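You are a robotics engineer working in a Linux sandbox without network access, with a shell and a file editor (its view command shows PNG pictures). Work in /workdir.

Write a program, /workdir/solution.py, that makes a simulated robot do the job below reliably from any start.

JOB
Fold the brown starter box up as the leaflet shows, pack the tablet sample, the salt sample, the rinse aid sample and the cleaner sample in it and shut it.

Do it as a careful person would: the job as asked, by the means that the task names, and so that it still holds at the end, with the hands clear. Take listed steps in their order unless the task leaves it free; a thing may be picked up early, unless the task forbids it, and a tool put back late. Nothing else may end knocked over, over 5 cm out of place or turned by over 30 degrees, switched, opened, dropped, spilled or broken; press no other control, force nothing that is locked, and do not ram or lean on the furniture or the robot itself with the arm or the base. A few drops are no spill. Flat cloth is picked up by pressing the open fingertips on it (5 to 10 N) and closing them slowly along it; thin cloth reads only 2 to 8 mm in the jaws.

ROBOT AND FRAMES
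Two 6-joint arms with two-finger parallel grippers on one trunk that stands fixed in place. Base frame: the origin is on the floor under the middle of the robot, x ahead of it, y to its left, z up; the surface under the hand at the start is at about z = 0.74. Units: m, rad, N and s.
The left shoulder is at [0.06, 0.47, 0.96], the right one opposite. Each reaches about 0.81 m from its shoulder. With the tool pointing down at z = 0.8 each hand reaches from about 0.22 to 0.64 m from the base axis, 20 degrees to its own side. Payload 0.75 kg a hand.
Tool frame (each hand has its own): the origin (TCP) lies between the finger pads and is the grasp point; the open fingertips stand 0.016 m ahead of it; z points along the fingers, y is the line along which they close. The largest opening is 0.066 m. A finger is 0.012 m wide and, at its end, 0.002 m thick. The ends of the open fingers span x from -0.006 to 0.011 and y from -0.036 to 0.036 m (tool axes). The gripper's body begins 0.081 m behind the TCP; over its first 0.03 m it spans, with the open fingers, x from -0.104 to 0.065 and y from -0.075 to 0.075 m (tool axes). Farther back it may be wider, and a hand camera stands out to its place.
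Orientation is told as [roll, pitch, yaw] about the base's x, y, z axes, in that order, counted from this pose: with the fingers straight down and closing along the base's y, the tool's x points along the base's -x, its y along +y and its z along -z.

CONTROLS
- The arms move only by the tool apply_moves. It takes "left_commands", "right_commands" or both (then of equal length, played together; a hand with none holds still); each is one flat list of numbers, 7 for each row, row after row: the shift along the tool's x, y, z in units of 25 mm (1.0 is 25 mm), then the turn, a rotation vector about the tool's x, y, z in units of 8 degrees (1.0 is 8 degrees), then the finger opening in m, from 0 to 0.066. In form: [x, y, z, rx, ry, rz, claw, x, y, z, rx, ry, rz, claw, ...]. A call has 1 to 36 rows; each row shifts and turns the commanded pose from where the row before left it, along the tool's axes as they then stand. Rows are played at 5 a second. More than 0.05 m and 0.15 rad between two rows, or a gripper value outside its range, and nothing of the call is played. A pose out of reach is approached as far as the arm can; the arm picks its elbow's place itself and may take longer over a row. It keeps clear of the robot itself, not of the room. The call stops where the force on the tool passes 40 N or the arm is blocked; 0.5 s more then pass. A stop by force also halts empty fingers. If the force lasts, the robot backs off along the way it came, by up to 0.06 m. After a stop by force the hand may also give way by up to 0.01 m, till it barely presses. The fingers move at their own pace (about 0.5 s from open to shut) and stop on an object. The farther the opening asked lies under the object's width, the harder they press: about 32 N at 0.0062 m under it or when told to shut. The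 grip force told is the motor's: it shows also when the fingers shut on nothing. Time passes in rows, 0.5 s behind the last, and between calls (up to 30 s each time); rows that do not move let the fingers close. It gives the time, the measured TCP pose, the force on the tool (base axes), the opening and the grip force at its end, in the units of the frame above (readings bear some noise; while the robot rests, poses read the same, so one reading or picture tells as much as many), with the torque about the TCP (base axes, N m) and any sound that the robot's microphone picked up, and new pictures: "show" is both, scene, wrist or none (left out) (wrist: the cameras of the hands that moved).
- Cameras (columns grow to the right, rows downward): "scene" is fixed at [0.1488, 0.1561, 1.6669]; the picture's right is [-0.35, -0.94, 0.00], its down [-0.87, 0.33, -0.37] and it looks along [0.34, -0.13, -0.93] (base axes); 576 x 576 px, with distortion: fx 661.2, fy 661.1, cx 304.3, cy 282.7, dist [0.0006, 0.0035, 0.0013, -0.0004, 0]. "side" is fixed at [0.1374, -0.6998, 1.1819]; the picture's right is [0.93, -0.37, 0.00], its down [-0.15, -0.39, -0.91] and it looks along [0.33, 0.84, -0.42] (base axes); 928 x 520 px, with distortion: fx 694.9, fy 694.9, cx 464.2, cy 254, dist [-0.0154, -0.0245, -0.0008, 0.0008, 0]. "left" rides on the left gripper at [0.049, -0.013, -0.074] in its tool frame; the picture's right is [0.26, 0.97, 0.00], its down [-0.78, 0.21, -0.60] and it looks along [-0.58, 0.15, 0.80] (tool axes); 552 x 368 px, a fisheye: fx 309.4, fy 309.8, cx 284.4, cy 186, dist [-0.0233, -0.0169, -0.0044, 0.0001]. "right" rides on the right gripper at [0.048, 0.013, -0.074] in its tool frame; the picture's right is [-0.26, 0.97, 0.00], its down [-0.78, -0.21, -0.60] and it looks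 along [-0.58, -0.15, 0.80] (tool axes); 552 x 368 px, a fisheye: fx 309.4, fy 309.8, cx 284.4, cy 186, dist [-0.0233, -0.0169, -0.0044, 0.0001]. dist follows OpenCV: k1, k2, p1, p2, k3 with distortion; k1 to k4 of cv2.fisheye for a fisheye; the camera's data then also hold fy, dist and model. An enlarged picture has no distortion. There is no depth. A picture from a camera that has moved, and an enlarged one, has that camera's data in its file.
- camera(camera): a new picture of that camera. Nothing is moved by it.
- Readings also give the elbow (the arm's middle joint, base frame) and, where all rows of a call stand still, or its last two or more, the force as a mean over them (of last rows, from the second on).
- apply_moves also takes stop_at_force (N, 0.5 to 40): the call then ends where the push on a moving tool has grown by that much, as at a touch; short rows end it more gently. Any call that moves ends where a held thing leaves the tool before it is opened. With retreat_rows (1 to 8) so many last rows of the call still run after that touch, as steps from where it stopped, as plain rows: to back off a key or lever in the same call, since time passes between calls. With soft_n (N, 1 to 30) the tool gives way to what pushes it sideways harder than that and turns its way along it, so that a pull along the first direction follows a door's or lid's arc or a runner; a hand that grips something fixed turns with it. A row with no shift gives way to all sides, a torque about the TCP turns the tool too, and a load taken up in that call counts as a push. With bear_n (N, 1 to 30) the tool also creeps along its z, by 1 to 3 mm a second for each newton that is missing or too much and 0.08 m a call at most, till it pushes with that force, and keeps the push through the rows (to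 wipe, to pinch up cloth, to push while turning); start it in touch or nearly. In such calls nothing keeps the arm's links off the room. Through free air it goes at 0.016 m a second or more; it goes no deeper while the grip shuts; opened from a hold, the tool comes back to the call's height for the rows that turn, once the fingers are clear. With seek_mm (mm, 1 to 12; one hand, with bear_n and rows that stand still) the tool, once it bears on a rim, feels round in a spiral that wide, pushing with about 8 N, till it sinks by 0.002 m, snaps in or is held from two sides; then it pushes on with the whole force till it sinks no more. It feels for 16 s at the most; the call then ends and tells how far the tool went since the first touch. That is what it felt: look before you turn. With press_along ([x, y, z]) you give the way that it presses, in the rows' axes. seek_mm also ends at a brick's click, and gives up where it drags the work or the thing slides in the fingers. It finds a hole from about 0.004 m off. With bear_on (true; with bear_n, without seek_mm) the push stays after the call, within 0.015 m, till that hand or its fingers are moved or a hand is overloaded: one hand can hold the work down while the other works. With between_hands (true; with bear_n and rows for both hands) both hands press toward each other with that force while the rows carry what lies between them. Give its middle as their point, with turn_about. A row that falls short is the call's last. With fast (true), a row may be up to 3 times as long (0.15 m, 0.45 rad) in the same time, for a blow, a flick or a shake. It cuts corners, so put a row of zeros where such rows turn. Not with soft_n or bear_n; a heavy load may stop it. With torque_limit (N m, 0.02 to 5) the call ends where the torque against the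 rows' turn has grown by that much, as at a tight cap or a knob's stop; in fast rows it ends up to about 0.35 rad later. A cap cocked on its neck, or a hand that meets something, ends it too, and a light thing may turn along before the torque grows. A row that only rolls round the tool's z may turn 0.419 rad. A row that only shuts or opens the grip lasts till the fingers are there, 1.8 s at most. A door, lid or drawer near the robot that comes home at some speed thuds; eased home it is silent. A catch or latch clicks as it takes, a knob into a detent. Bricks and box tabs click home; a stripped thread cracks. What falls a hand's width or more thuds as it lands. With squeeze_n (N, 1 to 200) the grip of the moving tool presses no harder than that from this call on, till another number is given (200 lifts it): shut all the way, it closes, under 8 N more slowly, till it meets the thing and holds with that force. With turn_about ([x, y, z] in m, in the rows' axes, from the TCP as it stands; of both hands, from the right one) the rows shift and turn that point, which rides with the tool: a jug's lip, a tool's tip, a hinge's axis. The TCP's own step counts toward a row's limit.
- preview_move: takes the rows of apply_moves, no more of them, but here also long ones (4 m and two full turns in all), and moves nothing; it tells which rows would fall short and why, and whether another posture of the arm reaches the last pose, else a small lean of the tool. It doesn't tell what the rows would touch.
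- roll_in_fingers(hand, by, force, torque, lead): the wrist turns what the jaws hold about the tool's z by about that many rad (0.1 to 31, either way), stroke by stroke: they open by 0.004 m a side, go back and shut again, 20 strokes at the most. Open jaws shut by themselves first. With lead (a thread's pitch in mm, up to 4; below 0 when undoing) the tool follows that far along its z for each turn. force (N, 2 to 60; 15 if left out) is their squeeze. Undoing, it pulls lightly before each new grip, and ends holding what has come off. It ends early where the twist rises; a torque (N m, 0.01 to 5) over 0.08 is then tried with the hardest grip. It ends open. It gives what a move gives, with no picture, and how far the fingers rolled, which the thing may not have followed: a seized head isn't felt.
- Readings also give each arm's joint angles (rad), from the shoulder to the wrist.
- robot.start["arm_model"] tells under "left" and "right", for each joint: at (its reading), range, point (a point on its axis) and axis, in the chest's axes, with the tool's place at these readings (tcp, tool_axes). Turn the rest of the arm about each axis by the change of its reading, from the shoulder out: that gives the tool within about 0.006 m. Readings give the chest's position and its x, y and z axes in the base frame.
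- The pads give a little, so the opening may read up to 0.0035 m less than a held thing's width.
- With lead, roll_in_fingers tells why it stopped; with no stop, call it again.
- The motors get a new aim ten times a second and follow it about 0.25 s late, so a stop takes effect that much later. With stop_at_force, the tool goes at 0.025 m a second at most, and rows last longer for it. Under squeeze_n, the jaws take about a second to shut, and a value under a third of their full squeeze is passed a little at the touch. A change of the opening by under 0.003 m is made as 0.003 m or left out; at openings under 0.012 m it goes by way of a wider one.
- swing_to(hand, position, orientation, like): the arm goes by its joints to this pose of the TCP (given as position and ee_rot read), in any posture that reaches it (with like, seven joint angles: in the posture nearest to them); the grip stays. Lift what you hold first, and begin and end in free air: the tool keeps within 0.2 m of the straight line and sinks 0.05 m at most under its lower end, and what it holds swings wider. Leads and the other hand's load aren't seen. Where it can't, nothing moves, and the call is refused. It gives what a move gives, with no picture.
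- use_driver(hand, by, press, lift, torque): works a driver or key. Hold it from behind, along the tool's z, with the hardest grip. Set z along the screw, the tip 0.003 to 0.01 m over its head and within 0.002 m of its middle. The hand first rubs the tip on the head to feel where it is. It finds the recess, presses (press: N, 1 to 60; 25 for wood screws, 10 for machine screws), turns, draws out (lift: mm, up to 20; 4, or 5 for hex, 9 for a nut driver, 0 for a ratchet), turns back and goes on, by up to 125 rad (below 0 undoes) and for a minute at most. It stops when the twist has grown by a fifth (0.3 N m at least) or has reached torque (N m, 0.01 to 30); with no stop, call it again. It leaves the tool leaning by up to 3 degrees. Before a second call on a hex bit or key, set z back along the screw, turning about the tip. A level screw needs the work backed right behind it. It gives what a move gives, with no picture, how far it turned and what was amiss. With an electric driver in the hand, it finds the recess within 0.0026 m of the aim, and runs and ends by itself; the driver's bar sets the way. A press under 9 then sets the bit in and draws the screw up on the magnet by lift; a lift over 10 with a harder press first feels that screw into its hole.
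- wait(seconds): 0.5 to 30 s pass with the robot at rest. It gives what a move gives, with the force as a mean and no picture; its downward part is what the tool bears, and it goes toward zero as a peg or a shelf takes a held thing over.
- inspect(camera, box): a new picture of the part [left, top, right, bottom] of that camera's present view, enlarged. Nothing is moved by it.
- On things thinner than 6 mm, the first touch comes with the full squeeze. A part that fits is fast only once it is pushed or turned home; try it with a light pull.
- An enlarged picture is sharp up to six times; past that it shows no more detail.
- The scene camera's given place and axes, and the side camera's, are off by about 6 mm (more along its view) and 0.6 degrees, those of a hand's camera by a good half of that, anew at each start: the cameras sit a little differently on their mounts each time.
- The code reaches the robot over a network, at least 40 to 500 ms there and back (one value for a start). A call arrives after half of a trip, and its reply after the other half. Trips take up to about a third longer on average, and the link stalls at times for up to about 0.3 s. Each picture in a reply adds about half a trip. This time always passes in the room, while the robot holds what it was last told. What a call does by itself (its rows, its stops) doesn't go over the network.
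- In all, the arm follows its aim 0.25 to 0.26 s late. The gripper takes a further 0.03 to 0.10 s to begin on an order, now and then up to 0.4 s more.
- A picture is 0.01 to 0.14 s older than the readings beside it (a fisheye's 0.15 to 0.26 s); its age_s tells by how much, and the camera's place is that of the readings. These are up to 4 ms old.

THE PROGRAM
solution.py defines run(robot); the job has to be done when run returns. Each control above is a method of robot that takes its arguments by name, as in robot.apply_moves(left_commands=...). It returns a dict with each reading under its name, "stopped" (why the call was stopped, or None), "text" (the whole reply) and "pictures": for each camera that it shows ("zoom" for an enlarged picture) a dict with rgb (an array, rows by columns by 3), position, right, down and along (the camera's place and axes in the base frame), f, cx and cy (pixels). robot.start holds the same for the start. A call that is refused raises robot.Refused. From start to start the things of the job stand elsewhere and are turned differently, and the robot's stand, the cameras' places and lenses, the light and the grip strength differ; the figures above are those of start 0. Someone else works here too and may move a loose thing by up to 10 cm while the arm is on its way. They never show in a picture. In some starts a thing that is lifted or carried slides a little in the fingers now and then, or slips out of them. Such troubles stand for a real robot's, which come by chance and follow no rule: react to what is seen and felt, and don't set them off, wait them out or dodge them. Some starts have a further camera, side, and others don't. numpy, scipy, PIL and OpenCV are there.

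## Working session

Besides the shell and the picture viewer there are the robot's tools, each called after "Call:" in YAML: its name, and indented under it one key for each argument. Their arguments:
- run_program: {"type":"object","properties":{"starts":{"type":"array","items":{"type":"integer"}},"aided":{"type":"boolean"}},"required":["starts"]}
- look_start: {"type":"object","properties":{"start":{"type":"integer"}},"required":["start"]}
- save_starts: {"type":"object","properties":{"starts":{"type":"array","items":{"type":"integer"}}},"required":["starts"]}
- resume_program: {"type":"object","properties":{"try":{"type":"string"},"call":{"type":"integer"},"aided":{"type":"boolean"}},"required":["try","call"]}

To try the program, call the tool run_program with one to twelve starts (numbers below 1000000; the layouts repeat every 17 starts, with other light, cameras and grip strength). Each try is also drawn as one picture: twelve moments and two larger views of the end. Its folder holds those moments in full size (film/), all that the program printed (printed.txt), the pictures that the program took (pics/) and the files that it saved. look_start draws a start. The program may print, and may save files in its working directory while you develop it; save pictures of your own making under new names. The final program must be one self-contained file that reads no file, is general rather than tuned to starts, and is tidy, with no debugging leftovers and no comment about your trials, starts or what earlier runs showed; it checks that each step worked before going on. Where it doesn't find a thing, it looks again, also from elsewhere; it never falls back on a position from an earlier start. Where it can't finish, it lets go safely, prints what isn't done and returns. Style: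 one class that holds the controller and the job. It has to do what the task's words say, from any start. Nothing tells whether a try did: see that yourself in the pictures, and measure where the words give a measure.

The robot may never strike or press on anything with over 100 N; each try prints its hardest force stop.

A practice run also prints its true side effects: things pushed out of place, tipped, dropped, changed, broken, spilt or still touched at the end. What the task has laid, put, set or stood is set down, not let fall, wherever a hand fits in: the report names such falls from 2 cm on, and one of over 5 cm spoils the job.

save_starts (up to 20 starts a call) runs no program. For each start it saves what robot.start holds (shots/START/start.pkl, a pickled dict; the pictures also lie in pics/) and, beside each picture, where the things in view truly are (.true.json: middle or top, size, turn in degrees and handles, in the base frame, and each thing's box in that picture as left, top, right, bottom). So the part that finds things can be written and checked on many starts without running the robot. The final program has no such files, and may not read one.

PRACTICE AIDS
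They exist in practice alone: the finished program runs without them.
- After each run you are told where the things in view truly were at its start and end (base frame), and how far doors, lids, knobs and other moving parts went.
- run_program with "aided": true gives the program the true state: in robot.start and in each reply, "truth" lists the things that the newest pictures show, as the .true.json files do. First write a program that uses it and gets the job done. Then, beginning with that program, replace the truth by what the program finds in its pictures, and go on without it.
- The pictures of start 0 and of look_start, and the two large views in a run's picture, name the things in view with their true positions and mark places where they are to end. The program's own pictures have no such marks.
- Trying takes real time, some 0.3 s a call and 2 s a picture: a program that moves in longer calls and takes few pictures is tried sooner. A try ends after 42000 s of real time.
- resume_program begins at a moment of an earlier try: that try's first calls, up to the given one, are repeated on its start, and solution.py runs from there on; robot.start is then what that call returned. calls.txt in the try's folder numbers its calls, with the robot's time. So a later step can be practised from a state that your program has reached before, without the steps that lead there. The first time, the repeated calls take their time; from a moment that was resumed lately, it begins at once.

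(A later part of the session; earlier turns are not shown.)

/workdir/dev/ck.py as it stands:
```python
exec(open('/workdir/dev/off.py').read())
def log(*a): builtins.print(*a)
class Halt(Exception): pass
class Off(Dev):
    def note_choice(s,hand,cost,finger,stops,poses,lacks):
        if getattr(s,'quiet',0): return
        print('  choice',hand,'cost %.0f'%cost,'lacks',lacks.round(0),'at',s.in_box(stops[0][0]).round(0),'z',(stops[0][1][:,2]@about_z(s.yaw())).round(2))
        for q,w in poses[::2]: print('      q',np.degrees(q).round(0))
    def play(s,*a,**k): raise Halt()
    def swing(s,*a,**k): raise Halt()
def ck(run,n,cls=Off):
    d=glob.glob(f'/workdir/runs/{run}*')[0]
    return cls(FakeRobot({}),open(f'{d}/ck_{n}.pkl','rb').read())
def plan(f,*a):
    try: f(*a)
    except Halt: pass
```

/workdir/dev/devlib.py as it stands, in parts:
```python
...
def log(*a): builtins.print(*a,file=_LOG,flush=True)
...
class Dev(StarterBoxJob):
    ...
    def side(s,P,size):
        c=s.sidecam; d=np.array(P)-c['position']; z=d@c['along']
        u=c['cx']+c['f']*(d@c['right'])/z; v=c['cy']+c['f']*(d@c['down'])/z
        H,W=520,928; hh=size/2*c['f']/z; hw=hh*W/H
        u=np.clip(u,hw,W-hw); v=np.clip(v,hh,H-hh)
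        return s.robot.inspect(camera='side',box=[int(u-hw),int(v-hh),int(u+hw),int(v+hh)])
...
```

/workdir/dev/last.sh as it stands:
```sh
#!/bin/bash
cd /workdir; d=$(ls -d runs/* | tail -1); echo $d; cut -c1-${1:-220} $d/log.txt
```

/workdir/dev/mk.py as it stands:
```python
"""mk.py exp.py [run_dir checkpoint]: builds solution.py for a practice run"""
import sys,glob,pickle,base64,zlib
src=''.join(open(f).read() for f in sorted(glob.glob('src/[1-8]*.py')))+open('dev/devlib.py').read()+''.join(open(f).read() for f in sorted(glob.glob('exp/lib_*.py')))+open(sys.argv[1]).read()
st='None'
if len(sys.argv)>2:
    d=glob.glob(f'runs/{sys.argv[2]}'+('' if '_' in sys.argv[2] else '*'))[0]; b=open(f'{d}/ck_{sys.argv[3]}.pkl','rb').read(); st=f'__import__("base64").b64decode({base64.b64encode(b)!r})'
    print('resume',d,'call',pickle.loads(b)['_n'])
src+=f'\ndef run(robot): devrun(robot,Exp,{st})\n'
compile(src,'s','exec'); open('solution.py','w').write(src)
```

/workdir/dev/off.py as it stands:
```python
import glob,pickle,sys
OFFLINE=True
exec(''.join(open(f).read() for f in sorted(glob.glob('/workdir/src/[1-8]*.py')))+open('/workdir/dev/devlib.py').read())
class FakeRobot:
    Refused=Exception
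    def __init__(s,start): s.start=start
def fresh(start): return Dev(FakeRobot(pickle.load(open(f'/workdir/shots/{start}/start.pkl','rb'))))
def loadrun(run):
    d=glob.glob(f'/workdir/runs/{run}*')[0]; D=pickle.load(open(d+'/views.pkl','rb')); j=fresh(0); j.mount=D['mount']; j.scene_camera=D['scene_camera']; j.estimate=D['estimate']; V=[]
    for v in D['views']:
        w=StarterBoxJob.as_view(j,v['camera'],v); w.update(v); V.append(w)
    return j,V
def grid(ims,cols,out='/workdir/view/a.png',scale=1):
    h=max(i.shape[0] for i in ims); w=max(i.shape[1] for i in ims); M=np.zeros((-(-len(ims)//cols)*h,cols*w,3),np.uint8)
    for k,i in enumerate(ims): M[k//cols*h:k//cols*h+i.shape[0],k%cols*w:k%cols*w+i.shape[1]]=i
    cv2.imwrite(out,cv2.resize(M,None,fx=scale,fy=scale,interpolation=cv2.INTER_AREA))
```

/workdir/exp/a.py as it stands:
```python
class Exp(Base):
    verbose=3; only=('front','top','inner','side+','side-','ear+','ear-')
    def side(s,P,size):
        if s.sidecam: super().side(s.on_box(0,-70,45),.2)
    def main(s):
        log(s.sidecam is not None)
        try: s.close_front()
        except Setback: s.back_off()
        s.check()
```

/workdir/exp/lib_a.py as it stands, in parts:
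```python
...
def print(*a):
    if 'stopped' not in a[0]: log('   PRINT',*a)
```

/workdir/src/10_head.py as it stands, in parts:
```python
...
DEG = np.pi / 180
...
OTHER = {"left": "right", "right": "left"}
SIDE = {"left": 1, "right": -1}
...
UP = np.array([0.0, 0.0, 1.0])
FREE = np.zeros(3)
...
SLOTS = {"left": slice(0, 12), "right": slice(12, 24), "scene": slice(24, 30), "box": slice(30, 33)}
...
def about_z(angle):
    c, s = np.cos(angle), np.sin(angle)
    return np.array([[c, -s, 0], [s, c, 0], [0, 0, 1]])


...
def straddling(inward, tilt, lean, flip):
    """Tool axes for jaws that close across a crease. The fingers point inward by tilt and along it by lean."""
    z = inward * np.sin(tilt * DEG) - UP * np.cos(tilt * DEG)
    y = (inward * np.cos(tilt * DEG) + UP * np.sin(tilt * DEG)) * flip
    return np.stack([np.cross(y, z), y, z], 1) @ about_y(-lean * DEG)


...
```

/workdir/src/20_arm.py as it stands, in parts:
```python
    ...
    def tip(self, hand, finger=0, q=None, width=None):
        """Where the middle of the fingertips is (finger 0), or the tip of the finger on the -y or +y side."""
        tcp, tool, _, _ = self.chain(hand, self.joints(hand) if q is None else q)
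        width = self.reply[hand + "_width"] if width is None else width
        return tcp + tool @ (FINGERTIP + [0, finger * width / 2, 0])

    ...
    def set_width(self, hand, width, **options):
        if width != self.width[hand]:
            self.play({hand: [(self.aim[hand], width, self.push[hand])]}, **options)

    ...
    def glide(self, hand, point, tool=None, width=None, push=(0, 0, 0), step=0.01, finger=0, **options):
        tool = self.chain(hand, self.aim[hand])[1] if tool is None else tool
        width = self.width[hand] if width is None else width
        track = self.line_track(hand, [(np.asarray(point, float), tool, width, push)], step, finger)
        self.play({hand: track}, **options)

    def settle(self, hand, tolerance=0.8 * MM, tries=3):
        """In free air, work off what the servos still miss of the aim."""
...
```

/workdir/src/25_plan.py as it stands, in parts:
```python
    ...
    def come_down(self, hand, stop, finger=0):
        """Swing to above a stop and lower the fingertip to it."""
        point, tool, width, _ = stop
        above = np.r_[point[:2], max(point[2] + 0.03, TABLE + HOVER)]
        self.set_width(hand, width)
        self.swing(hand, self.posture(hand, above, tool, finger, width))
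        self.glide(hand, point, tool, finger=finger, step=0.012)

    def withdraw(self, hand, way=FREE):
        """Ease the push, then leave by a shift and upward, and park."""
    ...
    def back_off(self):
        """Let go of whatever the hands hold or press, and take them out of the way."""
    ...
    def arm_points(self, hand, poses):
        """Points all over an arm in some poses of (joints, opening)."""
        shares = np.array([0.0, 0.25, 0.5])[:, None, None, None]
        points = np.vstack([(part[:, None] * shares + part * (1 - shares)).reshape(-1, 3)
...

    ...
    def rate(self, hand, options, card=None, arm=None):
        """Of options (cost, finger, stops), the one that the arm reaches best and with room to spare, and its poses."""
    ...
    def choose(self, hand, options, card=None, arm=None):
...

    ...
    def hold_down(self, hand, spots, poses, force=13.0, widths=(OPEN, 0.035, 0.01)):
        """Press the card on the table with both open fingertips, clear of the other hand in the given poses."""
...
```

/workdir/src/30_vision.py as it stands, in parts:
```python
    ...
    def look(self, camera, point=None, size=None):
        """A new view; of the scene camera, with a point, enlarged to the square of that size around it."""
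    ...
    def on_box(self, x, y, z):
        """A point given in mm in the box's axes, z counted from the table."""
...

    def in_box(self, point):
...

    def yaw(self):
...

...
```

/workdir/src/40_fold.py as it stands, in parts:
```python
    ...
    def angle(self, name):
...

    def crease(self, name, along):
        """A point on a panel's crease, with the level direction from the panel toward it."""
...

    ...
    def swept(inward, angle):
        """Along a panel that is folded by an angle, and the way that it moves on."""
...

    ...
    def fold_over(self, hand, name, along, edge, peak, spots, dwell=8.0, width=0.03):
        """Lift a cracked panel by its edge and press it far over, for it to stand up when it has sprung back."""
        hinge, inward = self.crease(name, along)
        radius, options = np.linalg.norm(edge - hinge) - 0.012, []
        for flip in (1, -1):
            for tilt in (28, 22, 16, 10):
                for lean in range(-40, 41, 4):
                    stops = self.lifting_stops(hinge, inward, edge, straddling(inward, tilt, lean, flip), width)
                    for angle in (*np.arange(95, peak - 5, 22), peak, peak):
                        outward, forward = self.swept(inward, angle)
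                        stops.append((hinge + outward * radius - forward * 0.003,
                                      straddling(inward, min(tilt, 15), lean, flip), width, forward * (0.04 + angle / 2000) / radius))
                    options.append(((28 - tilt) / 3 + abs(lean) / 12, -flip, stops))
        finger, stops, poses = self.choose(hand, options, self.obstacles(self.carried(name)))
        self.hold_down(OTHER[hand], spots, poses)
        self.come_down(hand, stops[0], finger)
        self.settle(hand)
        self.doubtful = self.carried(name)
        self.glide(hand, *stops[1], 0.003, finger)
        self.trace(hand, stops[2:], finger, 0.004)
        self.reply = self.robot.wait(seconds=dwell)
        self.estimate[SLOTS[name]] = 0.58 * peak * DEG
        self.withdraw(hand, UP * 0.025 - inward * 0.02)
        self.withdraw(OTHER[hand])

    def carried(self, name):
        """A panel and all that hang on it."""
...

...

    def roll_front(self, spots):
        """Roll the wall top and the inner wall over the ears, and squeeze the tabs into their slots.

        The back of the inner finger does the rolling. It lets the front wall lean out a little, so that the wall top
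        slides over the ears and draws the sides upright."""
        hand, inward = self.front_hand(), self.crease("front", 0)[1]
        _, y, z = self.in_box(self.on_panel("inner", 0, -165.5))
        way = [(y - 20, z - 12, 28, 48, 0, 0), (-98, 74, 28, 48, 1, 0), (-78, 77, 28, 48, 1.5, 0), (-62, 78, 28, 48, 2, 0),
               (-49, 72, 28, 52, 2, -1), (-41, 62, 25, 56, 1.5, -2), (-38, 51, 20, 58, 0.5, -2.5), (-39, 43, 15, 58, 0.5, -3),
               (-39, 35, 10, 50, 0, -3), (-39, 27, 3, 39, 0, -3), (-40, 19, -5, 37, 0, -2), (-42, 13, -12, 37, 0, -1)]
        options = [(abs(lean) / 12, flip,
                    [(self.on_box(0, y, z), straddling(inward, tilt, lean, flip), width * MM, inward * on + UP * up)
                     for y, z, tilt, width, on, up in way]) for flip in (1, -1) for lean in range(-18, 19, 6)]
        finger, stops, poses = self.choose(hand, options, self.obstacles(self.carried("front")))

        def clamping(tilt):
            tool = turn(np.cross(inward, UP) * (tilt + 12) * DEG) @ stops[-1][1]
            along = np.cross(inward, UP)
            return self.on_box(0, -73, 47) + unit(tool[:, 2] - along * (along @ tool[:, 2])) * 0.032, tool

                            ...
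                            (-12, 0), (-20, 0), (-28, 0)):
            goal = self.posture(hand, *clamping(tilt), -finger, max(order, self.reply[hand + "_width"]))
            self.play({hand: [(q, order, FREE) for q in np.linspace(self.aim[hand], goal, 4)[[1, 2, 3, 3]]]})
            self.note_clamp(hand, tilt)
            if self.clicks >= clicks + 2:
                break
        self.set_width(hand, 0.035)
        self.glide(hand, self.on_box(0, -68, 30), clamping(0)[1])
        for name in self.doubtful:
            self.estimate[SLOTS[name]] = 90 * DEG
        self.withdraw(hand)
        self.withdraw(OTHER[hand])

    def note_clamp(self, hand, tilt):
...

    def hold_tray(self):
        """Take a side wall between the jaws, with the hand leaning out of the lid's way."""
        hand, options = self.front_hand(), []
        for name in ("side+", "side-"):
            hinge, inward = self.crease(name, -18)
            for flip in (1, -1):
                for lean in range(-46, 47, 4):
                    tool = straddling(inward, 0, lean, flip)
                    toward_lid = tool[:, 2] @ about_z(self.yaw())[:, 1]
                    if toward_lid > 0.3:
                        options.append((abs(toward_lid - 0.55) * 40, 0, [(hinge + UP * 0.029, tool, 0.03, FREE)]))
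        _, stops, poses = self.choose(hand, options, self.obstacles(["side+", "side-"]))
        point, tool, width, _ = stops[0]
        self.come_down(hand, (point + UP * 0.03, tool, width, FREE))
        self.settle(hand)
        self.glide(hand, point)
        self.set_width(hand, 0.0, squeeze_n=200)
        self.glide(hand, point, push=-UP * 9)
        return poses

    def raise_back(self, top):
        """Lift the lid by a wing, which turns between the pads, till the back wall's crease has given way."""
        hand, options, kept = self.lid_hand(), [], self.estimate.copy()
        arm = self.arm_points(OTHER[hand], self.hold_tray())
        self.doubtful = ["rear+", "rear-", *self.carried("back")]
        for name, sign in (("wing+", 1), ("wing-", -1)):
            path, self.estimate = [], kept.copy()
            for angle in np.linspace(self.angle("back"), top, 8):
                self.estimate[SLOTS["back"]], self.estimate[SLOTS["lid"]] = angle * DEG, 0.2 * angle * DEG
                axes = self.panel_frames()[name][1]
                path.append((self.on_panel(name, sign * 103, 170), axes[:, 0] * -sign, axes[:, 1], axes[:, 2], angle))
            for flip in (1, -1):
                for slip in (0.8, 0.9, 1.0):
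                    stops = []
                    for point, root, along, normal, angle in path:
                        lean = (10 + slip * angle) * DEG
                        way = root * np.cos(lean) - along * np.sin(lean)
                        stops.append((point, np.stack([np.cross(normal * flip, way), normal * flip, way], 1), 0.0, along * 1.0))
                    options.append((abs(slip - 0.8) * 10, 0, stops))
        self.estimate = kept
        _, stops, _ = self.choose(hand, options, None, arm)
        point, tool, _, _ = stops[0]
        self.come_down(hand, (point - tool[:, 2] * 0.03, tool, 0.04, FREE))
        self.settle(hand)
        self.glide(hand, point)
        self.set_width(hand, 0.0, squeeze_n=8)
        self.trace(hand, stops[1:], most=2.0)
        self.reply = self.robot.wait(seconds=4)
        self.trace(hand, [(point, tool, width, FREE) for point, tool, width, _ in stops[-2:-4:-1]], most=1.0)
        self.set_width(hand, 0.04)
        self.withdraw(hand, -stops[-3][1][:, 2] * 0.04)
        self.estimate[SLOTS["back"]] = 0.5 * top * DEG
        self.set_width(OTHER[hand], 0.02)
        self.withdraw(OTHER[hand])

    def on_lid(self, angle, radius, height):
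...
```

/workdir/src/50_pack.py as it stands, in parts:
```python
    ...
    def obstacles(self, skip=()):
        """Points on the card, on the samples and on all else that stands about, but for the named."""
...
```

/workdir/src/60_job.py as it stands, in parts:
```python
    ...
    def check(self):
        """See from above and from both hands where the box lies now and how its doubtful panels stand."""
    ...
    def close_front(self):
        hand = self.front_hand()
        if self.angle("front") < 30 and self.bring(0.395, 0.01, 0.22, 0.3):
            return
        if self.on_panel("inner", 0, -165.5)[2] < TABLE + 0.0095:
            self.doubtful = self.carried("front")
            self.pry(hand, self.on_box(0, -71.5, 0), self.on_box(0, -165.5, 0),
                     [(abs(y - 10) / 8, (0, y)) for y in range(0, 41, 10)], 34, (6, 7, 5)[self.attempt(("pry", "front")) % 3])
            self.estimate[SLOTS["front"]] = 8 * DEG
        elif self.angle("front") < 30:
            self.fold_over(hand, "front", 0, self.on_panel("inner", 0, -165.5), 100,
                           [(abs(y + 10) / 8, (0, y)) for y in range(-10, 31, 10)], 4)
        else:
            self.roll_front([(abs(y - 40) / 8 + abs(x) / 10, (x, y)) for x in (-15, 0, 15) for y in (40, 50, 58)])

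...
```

```bash
cd /workdir && dev/last.sh 230 | tr -d "'"; ls runs/097*/pics/*.png | tail -30 | xargs -n1 basename | tr '\n' ' '
```

```text
runs/097_start10
True
  choice left cost 0 lacks [0. 0. 0. 0.] at [   0. -149.   64.] z [-0.1   0.47 -0.88] q [-32.  27. 110. -44.  30.   4.]
  choice right cost 10 lacks [0. 0. 0. 0.] at [-0. 58.  7.] z [ 0.08 -0.7  -0.71] q [  35.   43.   99.   76.   39. -122.]
     [  0. -98.  74.] lag [-0. -0.  0.] x [ 0.2 -0.3  0.3] w48 F [-9  8  3] q [-38  29 103 -37  31  -8] {inner: 2, top: 2, front: 74, ear+: 84, ear-: 83, side+: 73}
     [  0. -78.  77.] lag [-1. -1.  0.] x [ 0.6 -0.9  1. ] w48 F [-9  8  2] q [-40  31  99 -35  32 -13] {inner: 2, top: 3, front: 87, ear+: 88, ear-: 88, side+: 73}
     [ -0. -62.  78.] lag [-1. -1.  0.] x [ 0.6 -1.3  1.2] w48 F [-10  11   2] q [-42  32  97 -33  33 -16] {inner: 5, top: 7, front: 95, ear+: 107, ear-: 105, side+: 73}
     [  0. -49.  72.] lag [ 1.  1. -3.] x [-0.2 -0.2 -1. ] w50 F [-8 11  7] q [-43  34  95 -32  32 -18] {inner: 11, top: 14, front: 98, ear-: 116, ear+: 123, side+: 72}
     [ -0. -41.  62.] lag [ 1. -4. -3.] x [ 0.6 -1.2 -1.2] w57 F [-8  8  7] q [-44  36  92 -26  33 -24] {top: 34, inner: 13, front: 100, ear-: 124, ear+: 134, side+: 71}
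     [ -0. -38.  51.] lag [ 1. -2. -6.] x [-0.4 -0.1 -5. ] w57 F [-7  7 11] q [-46  38  88 -17  37 -33] {top: 50, inner: 13, front: 99, ear-: 129, ear+: 129, side+: 71}
     [  0. -39.  43.] lag [  2.  -5. -12.] x [-0.9  0.8 -4.9] w57 F [-9  9 20] q [-47  40  84  -9  41 -40] {top: 55, inner: 13, front: 100, ear-: 134, ear+: 134, side+: 73}
     [  0. -39.  35.] lag [  2.  -5. -18.] x [-1.2  1.2 -4.7] w50 F [-15  16  26] q [-49  43  79  -3  47 -46] {top: 57, inner: 13, front: 100, ear-: 136, ear+: 136, side+: 75}
   STOP call 605 stopped in row 3 (left hand): the force on the tool passed its limit at 40 
18 c622 t1041 roll_front | BACKOFF => front57 top32 side+75 ear+82 side-74 ear-82  
640_zoom.png 641_zoom.png 643_zoom.png 644_zoom.png 646_zoom.png 647_zoom.png 649_zoom.png 650_zoom.png 652_zoom.png 653_zoom.png 655_zoom.png 656_zoom.png 658_zoom.png 659_zoom.png 661_zoom.png 662_zoom.png 670_zoom.png 675_left.png 680_right.png 
```

```bash
cd /workdir && python3 - <<'E'
exec(open('/workdir/dev/off.py').read())
d=glob.glob('runs/097*')[0]
ims=[cv2.imread(f'{d}/pics/{n}_zoom.png') for n in (646,647,649,650,661,662)]
ims=[cv2.resize(i,(i.shape[1]*420//i.shape[0],420)) for i in ims]
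cv2.imwrite('view/a.png',np.vstack([np.hstack(ims[k:k+2]) for k in(0,2,4)]))
E
```

```text
(no output)
```

View /workdir/view/a.png

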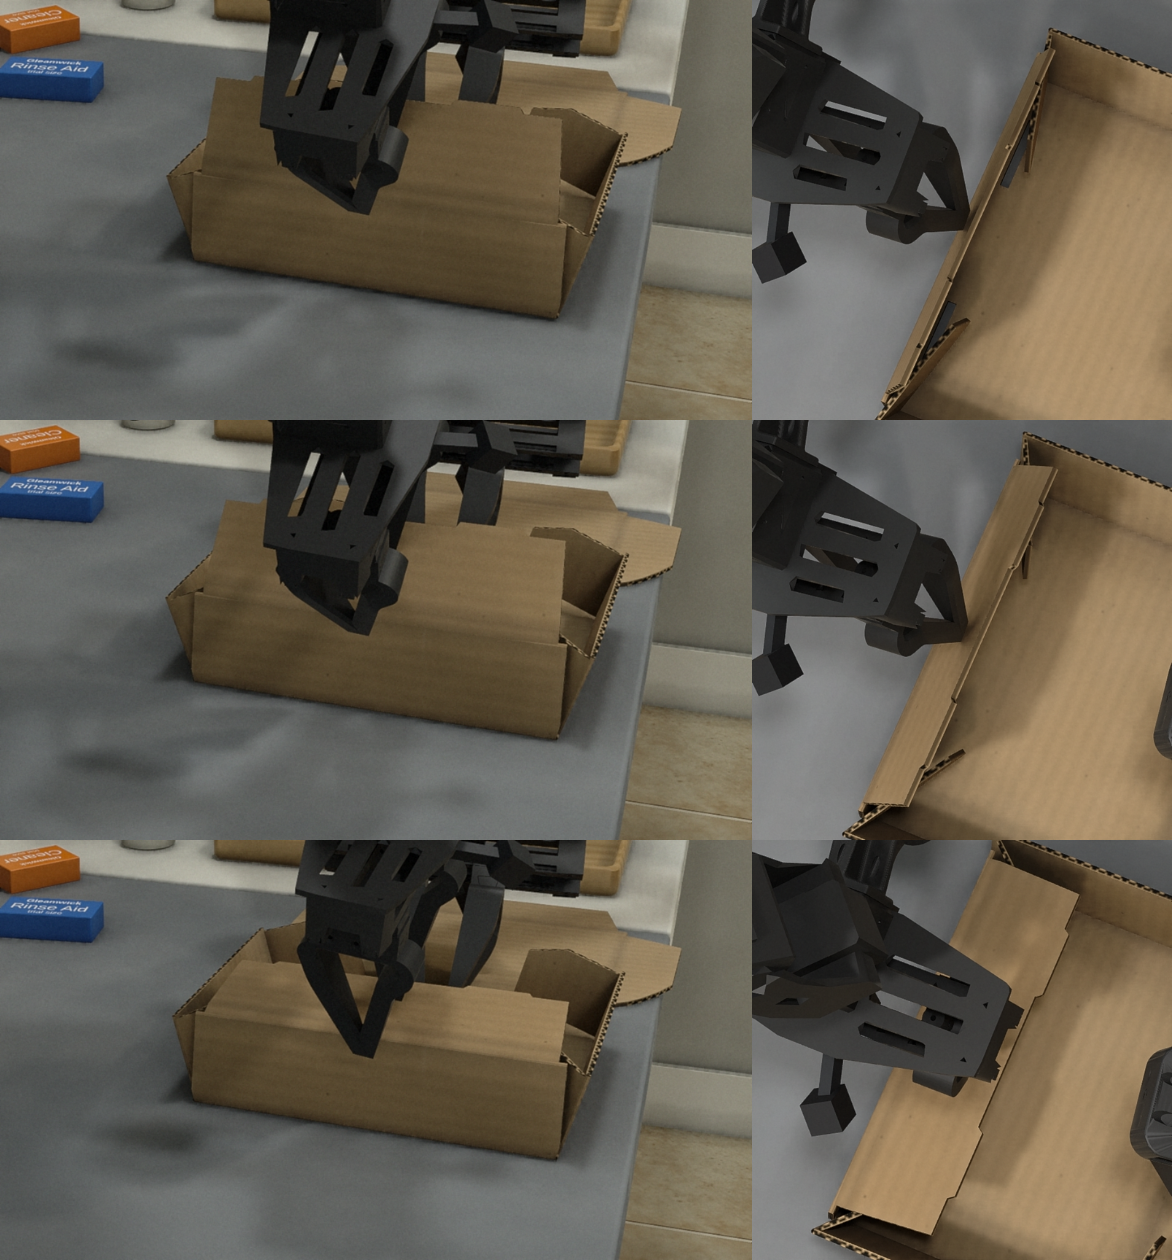

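```bash
cd /workdir && python3 - <<'E'
p='src/40_fold.py'; s=open(p).read()
a=s.index('        way = [(y - 20, z - 12'); b=s.index('        options = [(abs(lean) / 12, flip,\n')
s=s[:a]+'''        way = [(y - 18, z - 6, 28, 48, 0, 0), (-98, 82, 28, 48, 1, 0), (-78, 86, 28, 48, 1.5, 0), (-62, 86, 28, 48, 1.5, 0),
               (-50, 81, 28, 50, 1.5, -1), (-41, 72, 28, 54, 1.5, -1.5), (-36, 61, 25, 58, 1, -2), (-35, 51, 20, 60, 0.5, -2.5),
               (-37, 43, 15, 60, 0.5, -3), (-39, 35, 10, 50, 0, -3), (-39, 27, 3, 39, 0, -3), (-40, 19, -5, 37, 0, -2),
               (-42, 13, -12, 37, 0, -1)]
'''+s[b:]
open(p,'w').write(s)
E
sed -i 's/verbose=3/verbose=2/' exp/a.py; python3 dev/mk.py exp/a.py 094_start10 18
```

```text
resume runs/094_start10 call 571
```

Call:
resume_program:
  try: "094_start10"
  call: 571
  aided: true

```text
start 10: the program ran to its end; ended at 1039 s after 44 calls; force stops 1, the hardest at 40 N; side effects: none; picture: runs/098_start10/film.png
truly, at the start (base frame, m): brown starter box middle [0.415, 0.012, 0.741], turned -174.0 degrees; tablet sample middle [0.655, 0.252, 0.749], turned -73.0 degrees; brown starter box inside top [0.415, 0.01, 0.743], turned -174.0 degrees; salt sample middle [0.629, 0.135, 0.749], turned -91.0 degrees; rinse aid sample middle [0.673, -0.157, 0.749], turned -172.0 degrees; cleaner sample middle [0.729, -0.252, 0.749], turned 52.0 degrees; brown starter box inner wall middle [0.399, 0.157, 0.741], turned to 0.0 degrees (shut 90.0, open 0.0); brown starter box wall top middle [0.401, 0.132, 0.741], turned to -0.0 degrees (shut 90.0, open 0.0); brown starter box front wall middle [0.404, 0.106, 0.741], turned to -0.0 degrees (shut 90.0, open 0.0); brass hose adapter middle [0.408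, 0.312, 0.759], turned -90.0 degrees; brown starter box right front ear middle [0.291, 0.096, 0.741], turned to -0.0 degrees (shut 90.0, open 0.0); brown starter box left front ear middle [0.517, 0.121, 0.741], turned to -0.0 degrees (shut 90.0, open 0.0); blue coil middle [0.496, 0.329, 0.755], turned -83.0 degrees; yellow strainer middle [0.398, 0.375, 0.75], turned -90.0 degrees; brown starter box right side middle [0.301, -0.001, 0.741], turned to 0.0 degrees (shut 90.0, open 0.0); brown starter box left side middle [0.528, 0.025, 0.741], turned to 0.0 degrees (shut 90.0, open 0.0)
truly, at the end (base frame, m): brown starter box middle [0.403, -0.019, 0.742], turned 178.0 degrees; tablet sample middle [0.655, 0.252, 0.749], turned -73.0 degrees; brown starter box inside top [0.403, -0.021, 0.743], turned 178.0 degrees; salt sample middle [0.629, 0.135, 0.749], turned -91.0 degrees; rinse aid sample middle [0.673, -0.157, 0.749], turned -172.0 degrees; cleaner sample middle [0.729, -0.252, 0.749], turned 52.0 degrees; yellow strainer middle [0.398, 0.375, 0.75], turned -90.0 degrees; green flow restrictor middle [0.403, 0.43, 0.746], turned -90.0 degrees; brass hose adapter middle [0.408, 0.312, 0.759], turned -90.0 degrees; bamboo tray middle [0.473, -0.463, 0.751], turned -90.0 degrees; brown starter box lid flap middle [0.393, -0.287, 0.742], turned to 0.1 degrees (shut 90.0, open 0.0); orange coil middle [0.496, 0.411, 0.755], turned -95.0 degrees; blue coil middle [0.496, 0.329, 0.755], turned -83.0 degrees; inlet valve body middle [0.502, 0.54, 0.765], turned -90.0 degrees; brown starter box right lid wing middle [0.293, -0.201, 0.742], turned to 1.2 degrees (shut 90.0, open 0.0); brown starter box lid middle [0.397, -0.202, 0.742], turned to -0.0 degrees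 (shut 90.0, open 0.0)
truly, parts that move: brown starter box inner wall turns from 90 (shut) to 0 (open) degrees: 0 at the start, 0 to 13.9 on the way, 0.9 at the end; brown starter box wall top turns from 90 (shut) to 0 (open) degrees: -0 at the start, -0 to 61.2 on the way, 32.4 at the end; brown starter box front wall turns from 90 (shut) to 0 (open) degrees: -0 at the start, -0 to 100 on the way, 57 at the end; brown starter box right front ear turns from 90 (shut) to 0 (open) degrees: -0 at the start, -0 to 137.9 on the way, 81 at the end; brown starter box left front ear turns from 90 (shut) to 0 (open) degrees: -0 at the start, -0 to 138.2 on the way, 81.4 at the end; brown starter box right side turns from 90 (shut) to 0 (open) degrees: 0 at the start, 0 to 76.7 on the way, 76.7 at the end; brown starter box left side turns from 90 (shut) to 0 (open) degrees: 0 at the start, 0 to 76.6 on the way, 75.7 at the end; brown starter box lid flap turns from 90 (shut) to 0 (open) degrees: 0.1 at the start, 0.1 to 0.1 on the way, 0.1 at the end
```

```bash
cd /workdir && dev/last.sh 230 | tr -d "'" | sed 's/ q \[[^]]*\]//'
```

```text
runs/098_start10
True
  choice left cost 0 lacks [0. 0. 0. 0.] at [  -0. -147.   70.] z [-0.1   0.47 -0.88]
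  choice right cost 10 lacks [0. 0. 0. 0.] at [-0. 58.  7.] z [ 0.08 -0.7  -0.71]
     [  0. -98.  82.] lag [-0. -2. -0.] x [ 0.4 -0.6  0.3] w48 F [-8  8  2] {inner: 2, top: 2, front: 74, ear-: 83, ear+: 84, side+: 73}
     [  0. -78.  86.] lag [-1. -1. -0.] x [ 0.1 -0.5  0.1] w48 F [-8 10  3] {inner: 2, top: 3, front: 86, ear+: 88, ear-: 88, side+: 73}
     [ -0. -62.  86.] lag [-1. -1.  1.] x [ 0.3 -0.9  0.7] w48 F [-9 10  3] {inner: 6, top: 7, front: 93, ear+: 100, ear-: 98, side+: 73}
     [  0. -50.  81.] lag [2. 3. 0.] x [ 0.1 -0.2  0.2] w50 F [-10  11   3] {inner: 9, top: 11, front: 96, ear-: 109, ear+: 114, side+: 72}
     [ -0. -41.  72.] lag [ 2.  0. -3.] x [-0.2  0.5 -1.5] w53 F [-7 10  7] {inner: 13, top: 21, front: 99, ear-: 120, ear+: 126, side+: 71}
     [  0. -36.  61.] lag [ 1. -2. -3.] x [ 0.3 -0.2 -1.9] w57 F [-8  8  7] {top: 40, inner: 13, front: 100, ear-: 123, ear+: 131, side+: 71}
     [  0. -35.  51.] lag [ 1. -3. -7.] x [-0.6  0.7 -4.9] w60 F [-6  6 10] {top: 50, inner: 13, front: 100, ear-: 130, ear+: 130, side+: 71}
     [ -0. -37.  43.] lag [  2.  -7. -13.] x [-0.8  0.9 -4.8] w60 F [-8  9 19] {top: 53, inner: 14, front: 100, ear-: 134, ear+: 134, side+: 73}
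     [  0. -39.  35.] lag [  2.  -8. -18.] x [-1.   1.  -4.8] w50 F [-10  10  22] {top: 58, inner: 14, front: 99, ear-: 136, ear+: 136, side+: 76}
   STOP call 598 stopped in row 3 (left hand): the force on the tool passed its limit at 40 
18 c615 t1039 roll_front | BACKOFF => front57 top32 side+77 ear+81 side-76 ear-81 @401,-13,178 d[-3, -1, 0]
```

```bash
cd /workdir && python3 - <<'E'
p='src/40_fold.py'; s=open(p).read()
a=s.index('    def hold_tray(self):'); b=s.index('    def raise_back(')
s=s[:a]+s[b:]
s=s.replace('''    def roll_front(self, spots):
        """Roll the wall top and the inner wall over the ears, and squeeze the tabs into their slots.

        The back of the inner finger does the rolling. It lets the front wall lean out a little, so that the wall top
        slides over the ears and draws the sides upright."""
''','''    def hold_wall(self, hand, places, poses):
        """Take a side wall between the jaws and hold it upright, leaning away from the other hand in the given poses."""
        plans, arm = [], self.arm_points(OTHER[hand], poses)
        for name in ("side+", "side-"):
            options = []
            for along in places:
                hinge, inward = self.crease(name, along)
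                top = hinge + self.swept(inward, (self.angle(name) + 90) / 2)[0] * 0.045
                for flip in (1, -1):
                    for lean in range(-48, 49, 4):
                        tool = straddling(inward, 0, lean, flip)
                        slant = -tool[1, 2] * SIDE[hand]
                        if slant > 0.3:
                            options.append((abs(slant - 0.55) * 20 + abs(along - places[0]) / 5, 0,
                                            [(point, tool, 0.036, FREE) for point in (top - UP * 0.016, hinge + UP * 0.029)]))
            plans.append(self.rate(hand, options, self.obstacles(self.carried(name)), arm))
        (point, tool, width, _), (upright, _, _, _) = min(plans, key=lambda plan: plan[0])[2]
        self.come_down(hand, (point + UP * 0.03, tool, width, FREE))
        self.settle(hand)
        self.glide(hand, point)
        self.set_width(hand, 0.0, squeeze_n=200)
        self.glide(hand, upright, step=0.002)
        self.glide(hand, upright, push=-UP * 9)

    def release_wall(self, hand):
        self.play({hand: [(self.aim[hand], 0.0, FREE), (self.aim[hand], 0.03, FREE), (self.aim[hand], 0.03, FREE)]})
        self.withdraw(hand)

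    def roll_front(self):
        """Roll the wall top and the inner wall over the ears, and squeeze the tabs into their slots.

        A side wall is held upright: it stops the front wall from leaning in and swinging the ears into the way."""
''')
s=s.replace('''        self.hold_down(OTHER[hand], spots, poses)
        self.doubtful = ["side+", "side-", "ear+", "ear-", *self.carried("front")]
''','''        self.hold_wall(OTHER[hand], (15, 25), poses)
        self.doubtful = [*self.carried("side+"), *self.carried("side-"), *self.carried("front")]
''')
s=s.replace('''        for name in self.doubtful:
            self.estimate[SLOTS[name]] = 90 * DEG
        self.withdraw(hand)
        self.withdraw(OTHER[hand])
''','''        for name in ("side+", "side-", "ear+", "ear-", *self.carried("front")):
            self.estimate[SLOTS[name]] = 90 * DEG
        self.withdraw(hand)
        self.release_wall(OTHER[hand])
''')
s=s.replace('''        arm = self.arm_points(OTHER[hand], self.hold_tray())
        self.doubtful = ["rear+", "rear-", *self.carried("back")]
''','')
s=s.replace('''        _, stops, _ = self.choose(hand, options, None, arm)
        point, tool, _, _ = stops[0]
        self.come_down(hand, (point - tool[:, 2] * 0.03, tool, 0.04, FREE))
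''','''        _, stops, poses = self.choose(hand, options)
        self.hold_wall(OTHER[hand], (-18, -28), poses)
        self.doubtful = ["rear+", "rear-", *self.carried("back")]
        point, tool, _, _ = stops[0]
        self.come_down(hand, (point - tool[:, 2] * 0.03, tool, 0.04, FREE))
''')
s=s.replace('''        self.set_width(OTHER[hand], 0.02)
        self.withdraw(OTHER[hand])
''','''        self.release_wall(OTHER[hand])
''')
open(p,'w').write(s)
p='src/60_job.py'; s=open(p).read()
s=s.replace("self.roll_front([(abs(y - 40) / 8 + abs(x) / 10, (x, y)) for x in (-15, 0, 15) for y in (40, 50, 58)])","self.roll_front()")
open(p,'w').write(s)
E
python3 - <<'E'
exec(open('/workdir/dev/ck.py').read())
class O(Off):
    def note_choice(s,hand,cost,finger,stops,poses,lacks): print('  ',hand[0],'%.0f'%cost,lacks.round(0),s.in_box(stops[0][0]).round(0),(stops[0][1][:,2]@about_z(s.yaw())).round(1),end='')
for st,n in((0,15),(9,16),(7,16),(10,18),(11,16),(16,17)):
    j=ck(f'094_start{st}',n,O); plan(j.roll_front); print()
for st,n in((0,30),(7,30),(10,36),(11,33),(16,33)):
    j=ck(f'094_start{st}',n,O); plan(j.raise_back,70); print()
E
python3 dev/mk.py exp/a.py 094_start10 18
```

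```text
   l 0 [0. 0. 0. 0.] [  -0. -147.   68.] [ 0.   0.5 -0.9]   r 3 [0. 0. 0. 0.] [99. 15. 30.] [ 0.  -0.7 -0.7]   r 15 [0. 0. 0. 6.] [-99.  15.  30.] [ 0.  -0.7 -0.7]
   r 0 [0. 0. 0. 0.] [   0. -145.   70.] [ 0.   0.5 -0.9]   l 14 [0. 0. 0. 6.] [98. 15. 30.] [ 0.  -0.7 -0.7]   l 2 [0. 0. 0. 0.] [-97.  15.  30.] [ 0.  -0.6 -0.8]
   l 0 [0. 0. 0. 0.] [   0. -146.   70.] [ 0.   0.5 -0.9]   r 5 [0. 0. 0. 0.] [99. 15. 30.] [-0.  -0.6 -0.8]   r 18 [0. 0. 0. 6.] [-100.   25.   30.] [ 0.  -0.7 -0.7]
   l 0 [0. 0. 0. 0.] [  -0. -147.   70.] [-0.1  0.5 -0.9]   r 5 [0. 0. 0. 2.] [98. 15. 30.] [ 0.  -0.6 -0.8]   r 5 [0. 0. 0. 0.] [-99.  25.  30.] [ 0.  -0.7 -0.7]
   l 4 [0. 0. 0. 0.] [   0. -148.   69.] [-0.2  0.5 -0.9]   r 27 [ 0.  0.  0. 11.] [96. 25. 30.] [-0.  -0.7 -0.7]   r 6 [0. 0. 0. 0.] [-99.  25.  30.] [ 0.  -0.7 -0.7]
   r 0 [0. 0. 0. 0.] [  -0. -147.   70.] [ 0.   0.5 -0.9]   l 20 [0. 0. 0. 8.] [97. 15. 30.] [ 0.  -0.7 -0.7]   l 2 [0. 0. 0. 0.] [-96.  15.  30.] [ 0.  -0.6 -0.8]
   r 0 [0. 0. 0. 0.] [ 86. 170.  17.] [ 0.  -0.2 -1. ]   l 1 [0. 0. 0. 0.] [ 91. -18.  30.] [-0.   0.6 -0.8]   l 0 [0. 0. 0. 0.] [-91. -18.  30.] [ 0.   0.5 -0.8]
   r 1 [0. 0. 0. 0.] [ 86. 170.  17.] [ 0.1 -0.2 -1. ]   l 0 [0. 0. 0. 0.] [ 91. -18.  30.] [-0.   0.5 -0.8]   l 0 [0. 0. 0. 0.] [-91. -18.  30.] [-0.   0.5 -0.8]
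   r 0 [0. 0. 0. 0.] [ 86. 170.  17.] [ 0.  -0.2 -1. ]   l 1 [0. 0. 0. 0.] [ 91. -18.  30.] [-0.   0.6 -0.8]   l 0 [0. 0. 0. 0.] [-91. -18.  30.] [ 0.   0.5 -0.8]
   r 0 [0. 0. 0. 0.] [ 86. 170.  17.] [ 0.1 -0.2 -1. ]   l 0 [0. 0. 0. 0.] [ 91. -18.  30.] [-0.   0.5 -0.8]   l 0 [0. 0. 0. 0.] [-91. -18.  30.] [-0.   0.5 -0.8]
   l 0 [0. 0. 0. 0.] [-86. 170.  17.] [-0.  -0.2 -1. ]   r 0 [0. 0. 0. 0.] [ 91. -18.  30.] [ 0.   0.5 -0.8]   r 1 [0. 0. 0. 0.] [-91. -18.  30.] [ 0.   0.5 -0.8]
resume runs/094_start10 call 571
```

Call:
resume_program:
  try: "094_start10"
  call: 571
  aided: true

```text
start 10: the program ran to its end; ended at 1063 s after 66 calls; force stops 0; side effects: none; picture: runs/099_start10/film.png
truly, at the start (base frame, m): brown starter box middle [0.415, 0.012, 0.741], turned -174.0 degrees; tablet sample middle [0.655, 0.252, 0.749], turned -73.0 degrees; brown starter box inside top [0.415, 0.01, 0.743], turned -174.0 degrees; salt sample middle [0.629, 0.135, 0.749], turned -91.0 degrees; rinse aid sample middle [0.673, -0.157, 0.749], turned -172.0 degrees; cleaner sample middle [0.729, -0.252, 0.749], turned 52.0 degrees; brown starter box inner wall middle [0.399, 0.157, 0.741], turned to 0.0 degrees (shut 90.0, open 0.0); brown starter box wall top middle [0.401, 0.132, 0.741], turned to -0.0 degrees (shut 90.0, open 0.0); brown starter box front wall middle [0.404, 0.106, 0.741], turned to -0.0 degrees (shut 90.0, open 0.0); brass hose adapter middle [0.408, 0.312, 0.759], turned -90.0 degrees; brown starter box right front ear middle [0.291, 0.096, 0.741], turned to -0.0 degrees (shut 90.0, open 0.0); brown starter box left front ear middle [0.517, 0.121, 0.741], turned to -0.0 degrees (shut 90.0, open 0.0); blue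 coil middle [0.496, 0.329, 0.755], turned -83.0 degrees; yellow strainer middle [0.398, 0.375, 0.75], turned -90.0 degrees; brown starter box right side middle [0.301, -0.001, 0.741], turned to 0.0 degrees (shut 90.0, open 0.0); brown starter box left side middle [0.528, 0.025, 0.741], turned to 0.0 degrees (shut 90.0, open 0.0)
truly, at the end (base frame, m): brown starter box middle [0.405, -0.022, 0.742], turned 179.0 degrees; tablet sample middle [0.655, 0.252, 0.749], turned -73.0 degrees; brown starter box inside top [0.405, -0.024, 0.743], turned 179.0 degrees; salt sample middle [0.629, 0.135, 0.749], turned -91.0 degrees; rinse aid sample middle [0.673, -0.157, 0.749], turned -172.0 degrees; cleaner sample middle [0.729, -0.252, 0.749], turned 52.0 degrees; yellow strainer middle [0.398, 0.375, 0.75], turned -90.0 degrees; green flow restrictor middle [0.403, 0.43, 0.746], turned -90.0 degrees; brass hose adapter middle [0.408, 0.312, 0.759], turned -90.0 degrees; bamboo tray middle [0.473, -0.463, 0.751], turned -90.0 degrees; brown starter box lid flap middle [0.398, -0.29, 0.742], turned to 0.1 degrees (shut 90.0, open 0.0); orange coil middle [0.496, 0.411, 0.755], turned -95.0 degrees; blue coil middle [0.496, 0.329, 0.755], turned -83.0 degrees; inlet valve body middle [0.502, 0.54, 0.765], turned -90.0 degrees; brown starter box right lid wing middle [0.297, -0.206, 0.742], turned to 1.1 degrees (shut 90.0, open 0.0); brown starter box lid middle [0.401, -0.205, 0.742], turned to 0.0 degrees (shut 90.0, open 0.0)
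truly, parts that move: brown starter box inner wall turns from 90 (shut) to 0 (open) degrees: 0 at the start, 0 to 117 on the way, 67.6 at the end; brown starter box wall top turns from 90 (shut) to 0 (open) degrees: -0 at the start, -0 to 81.9 on the way, 46.4 at the end; brown starter box front wall turns from 90 (shut) to 0 (open) degrees: -0 at the start, -0 to 90.6 on the way, 51.8 at the end; brown starter box right front ear turns from 90 (shut) to 0 (open) degrees: -0 at the start, -0 to 102.5 on the way, 86.3 at the end; brown starter box left front ear turns from 90 (shut) to 0 (open) degrees: -0 at the start, -0 to 90.1 on the way, 84.3 at the end; brown starter box right side turns from 90 (shut) to 0 (open) degrees: 0 at the start, 0 to 88.8 on the way, 88.7 at the end; brown starter box left side turns from 90 (shut) to 0 (open) degrees: 0 at the start, 0 to 92 on the way, 86.2 at the end; brown starter box lid flap turns from 90 (shut) to 0 (open) degrees: 0.1 at the start, 0.1 to 0.1 on the way, 0.1 at the end
```

```bash
cd /workdir && dev/last.sh 250 | tr -d "'" | sed 's/ q \[[^]]*\]//'
```

```text
runs/099_start10
True
  choice left cost 0 lacks [0. 0. 0. 0.] at [  -0. -147.   70.] z [-0.1   0.47 -0.88]
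  choice right cost 5 lacks [0. 0. 0. 2.] at [98. 15. 30.] z [ 0.   -0.64 -0.77]
  choice right cost 5 lacks [0. 0. 0. 0.] at [-99.  25.  30.] z [ 0.   -0.69 -0.72]
     [  0. -98.  82.] lag [ 1. -5. -9.] x [-1.3  1.1 -4.7] w48 F [-11  11  10] {inner: 4, side-: 92, top: 5, front: 70, ear+: 82, ear-: 89}
     [  0. -78.  86.] lag [ 1. -7. -7.] x [-0.8  0.4 -4.9] w49 F [-9  8 11] {inner: 10, side-: 92, top: 11, front: 78, ear+: 85, ear-: 89, side+: 73}
     [ -0. -62.  86.] lag [ 1. -7. -7.] x [-0.4 -0.2 -5. ] w49 F [-7  6 10] {inner: 10, side-: 92, top: 11, front: 87, ear+: 89, ear-: 90, side+: 73}
     [  0. -50.  81.] lag [ 1. -4. -5.] x [-0.2 -0.5 -5. ] w49 F [-6  4 10] {inner: 15, top: 43, side-: 92, front: 75, ear+: 85, ear-: 90, side+: 74}
     [ -0. -41.  72.] lag [-2.  4.  7.] x [ 0.3 -1.1 -1.7] w55 F [-7 10  7] {top: 43, inner: 8, side-: 92, front: 91, ear+: 100, ear-: 90, side+: 76}
     [  0. -36.  61.] lag [-2.  4.  3.] x [-0.8  0.3 -1.9] w58 F [-10  10   8] {top: 57, inner: 10, front: 91, side-: 92, ear+: 102, ear-: 90, side+: 80}
     [  0. -35.  51.] lag [-2.  2. -0.] x [-2.1  1.8 -3.5] w61 F [-8  9 10] {top: 68, front: 90, inner: 17, side-: 92, ear+: 102, ear-: 90, side+: 85}
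     [ -0. -37.  43.] lag [-0. -2. -1.] x [-2.   1.6 -3.8] w61 F [-10  11   8] {top: 70, front: 90, inner: 32, side-: 92, ear+: 98, ear-: 90, side+: 87}
     [  0. -39.  35.] lag [ 1. -2. -1.] x [-1.3  0.7 -3.3] w50 F [-9  8  9] {top: 78, front: 88, inner: 44, side-: 92, ear+: 91, ear-: 90, side+: 88}
     [  0. -39.  27.] lag [ 1. -2. -0.] x [-0.8  0.2 -2.9] w40 F [-7  7  7] {top: 79, inner: 57, front: 87, side-: 92, ear+: 90, ear-: 90, side+: 88}
     [  0. -40.  19.] lag [-1. -3. -0.] x [-0.6 -0.4 -2.8] w37 F [-9 11  6] {inner: 65, top: 79, front: 87, side-: 92, ear+: 89, ear-: 90, side+: 88}
     [ -0. -42.  13.] lag [-1. -3. -1.] x [-0.3 -1.  -3. ] w37 F [-12  13   5] {inner: 73, top: 79, front: 88, side-: 92, ear+: 89, ear-: 90, side+: 88}
18 c637 t1063 roll_front | held inner73 top79 front88 side-92 ear+89 ear-90 side+88 -12:30 -12:26 -12:11 -16:11 -20:13 -24:15 -28:17 -12:10 0:8 -12:10 -20:13 -28:17 => top46 inner68 side+89 ear+86 side-86 ear-84 rear-71 @403,-16,179 d[-1, -4, 1]
```

```bash
cd /workdir && python3 - <<'E'
p='src/40_fold.py'; s=open(p).read()
a=s.index('        way = [(y - 18, z - 6'); b=s.index('        options = [(abs(lean) / 12, flip,\n')
s=s[:a]+'''        way = [(y - 20, z - 12, 28, 48, 0, 0), (-98, 74, 28, 48, 1, 0), (-78, 77, 28, 48, 1.5, 0), (-62, 78, 28, 48, 2, 0),
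               (-49, 72, 28, 52, 2, -1), (-41, 62, 25, 56, 1.5, -2), (-38, 51, 20, 58, 0.5, -2.5), (-39, 43, 15, 58, 0.5, -3),
               (-39, 35, 10, 50, 0, -3), (-39, 27, 3, 39, 0, -3), (-40, 19, -5, 37, 0, -2), (-42, 13, -12, 37, 0, -1)]
'''+s[b:]
open(p,'w').write(s)
E
cat > exp/a.py <<'E'
class Exp(Base):
    verbose=0; only=('front','top','inner','side+','side-','ear+','ear-')
    def note_clamp(s,h,t):
        s.look('scene',s.on_box(0,-70,30),.25); T=s.robot.T; s.side(s.on_box(0,-70,25),.2)
        log(t,'w%.0f'%(s.reply[h+'_width']*1e3),{k:T[k]['now'] for k in('front','top','inner','side+','side-')},'box',s.in_box(np.array(T['box']['centre'])+np.r_[s.gauge,0]).round(1),T['box']['yaw'],T['box']['tilt'],'tips',s.in_box(s.tip(h,1)).round(0),s.in_box(s.tip(h,-1)).round(0))
    def main(s):
        try: s.close_front()
        except Setback: s.back_off()
        s.check()
E
python3 dev/mk.py exp/a.py 094_start10 18
```

```text
resume runs/094_start10 call 571
```

Call:
resume_program:
  try: "094_start10"
  call: 571
  aided: true

```text
start 10: the program ran to its end; ended at 1066 s after 78 calls; force stops 0; side effects: none; picture: runs/100_start10/film.png
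truly, at the start (base frame, m): brown starter box middle [0.415, 0.012, 0.741], turned -174.0 degrees; tablet sample middle [0.655, 0.252, 0.749], turned -73.0 degrees; brown starter box inside top [0.415, 0.01, 0.743], turned -174.0 degrees; salt sample middle [0.629, 0.135, 0.749], turned -91.0 degrees; rinse aid sample middle [0.673, -0.157, 0.749], turned -172.0 degrees; cleaner sample middle [0.729, -0.252, 0.749], turned 52.0 degrees; brown starter box inner wall middle [0.399, 0.157, 0.741], turned to 0.0 degrees (shut 90.0, open 0.0); brown starter box wall top middle [0.401, 0.132, 0.741], turned to -0.0 degrees (shut 90.0, open 0.0); brown starter box front wall middle [0.404, 0.106, 0.741], turned to -0.0 degrees (shut 90.0, open 0.0); brass hose adapter middle [0.408, 0.312, 0.759], turned -90.0 degrees; brown starter box right front ear middle [0.291, 0.096, 0.741], turned to -0.0 degrees (shut 90.0, open 0.0); brown starter box left front ear middle [0.517, 0.121, 0.741], turned to -0.0 degrees (shut 90.0, open 0.0); blue coil middle [0.496, 0.329, 0.755], turned -83.0 degrees; yellow strainer middle [0.398, 0.375, 0.75], turned -90.0 degrees; brown starter box right side middle [0.301, -0.001, 0.741], turned to 0.0 degrees (shut 90.0, open 0.0); brown starter box left side middle [0.528, 0.025, 0.741], turned to 0.0 degrees (shut 90.0, open 0.0)
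truly, at the end (base frame, m): brown starter box middle [0.405, -0.013, 0.742], turned 178.0 degrees; tablet sample middle [0.655, 0.252, 0.749], turned -73.0 degrees; brown starter box inside top [0.405, -0.015, 0.743], turned 178.0 degrees; salt sample middle [0.629, 0.135, 0.749], turned -91.0 degrees; rinse aid sample middle [0.673, -0.157, 0.749], turned -172.0 degrees; cleaner sample middle [0.729, -0.252, 0.749], turned 52.0 degrees; yellow strainer middle [0.398, 0.375, 0.75], turned -90.0 degrees; green flow restrictor middle [0.403, 0.43, 0.746], turned -90.0 degrees; brass hose adapter middle [0.408, 0.312, 0.759], turned -90.0 degrees; bamboo tray middle [0.473, -0.463, 0.751], turned -90.0 degrees; orange coil middle [0.496, 0.411, 0.755], turned -95.0 degrees; brown starter box lid flap middle [0.396, -0.281, 0.742], turned to 0.1 degrees (shut 90.0, open 0.0); blue coil middle [0.496, 0.329, 0.755], turned -83.0 degrees; inlet valve body middle [0.502, 0.54, 0.765], turned -90.0 degrees; brown starter box right lid wing middle [0.295, -0.195, 0.742], turned to 1.1 degrees (shut 90.0, open 0.0); brown starter box lid middle [0.399, -0.196, 0.742], turned to -0.2 degrees (shut 90.0, open 0.0)
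truly, parts that move: brown starter box inner wall turns from 90 (shut) to 0 (open) degrees: 0 at the start, 0 to 111.3 on the way, 102.8 at the end; brown starter box wall top turns from 90 (shut) to 0 (open) degrees: -0 at the start, -0 to 88.7 on the way, 76.1 at the end; brown starter box front wall turns from 90 (shut) to 0 (open) degrees: -0 at the start, -0 to 90.7 on the way, 89.6 at the end; brown starter box right front ear turns from 90 (shut) to 0 (open) degrees: -0 at the start, -0 to 97.2 on the way, 89.6 at the end; brown starter box left front ear turns from 90 (shut) to 0 (open) degrees: -0 at the start, -0 to 90.2 on the way, 89.6 at the end; brown starter box right side turns from 90 (shut) to 0 (open) degrees: 0 at the start, 0 to 90.2 on the way, 90.2 at the end; brown starter box left side turns from 90 (shut) to 0 (open) degrees: 0 at the start, 0 to 92 on the way, 91.2 at the end; brown starter box lid flap turns from 90 (shut) to 0 (open) degrees: 0.1 at the start, 0.1 to 0.1 on the way, 0.1 at the end
```

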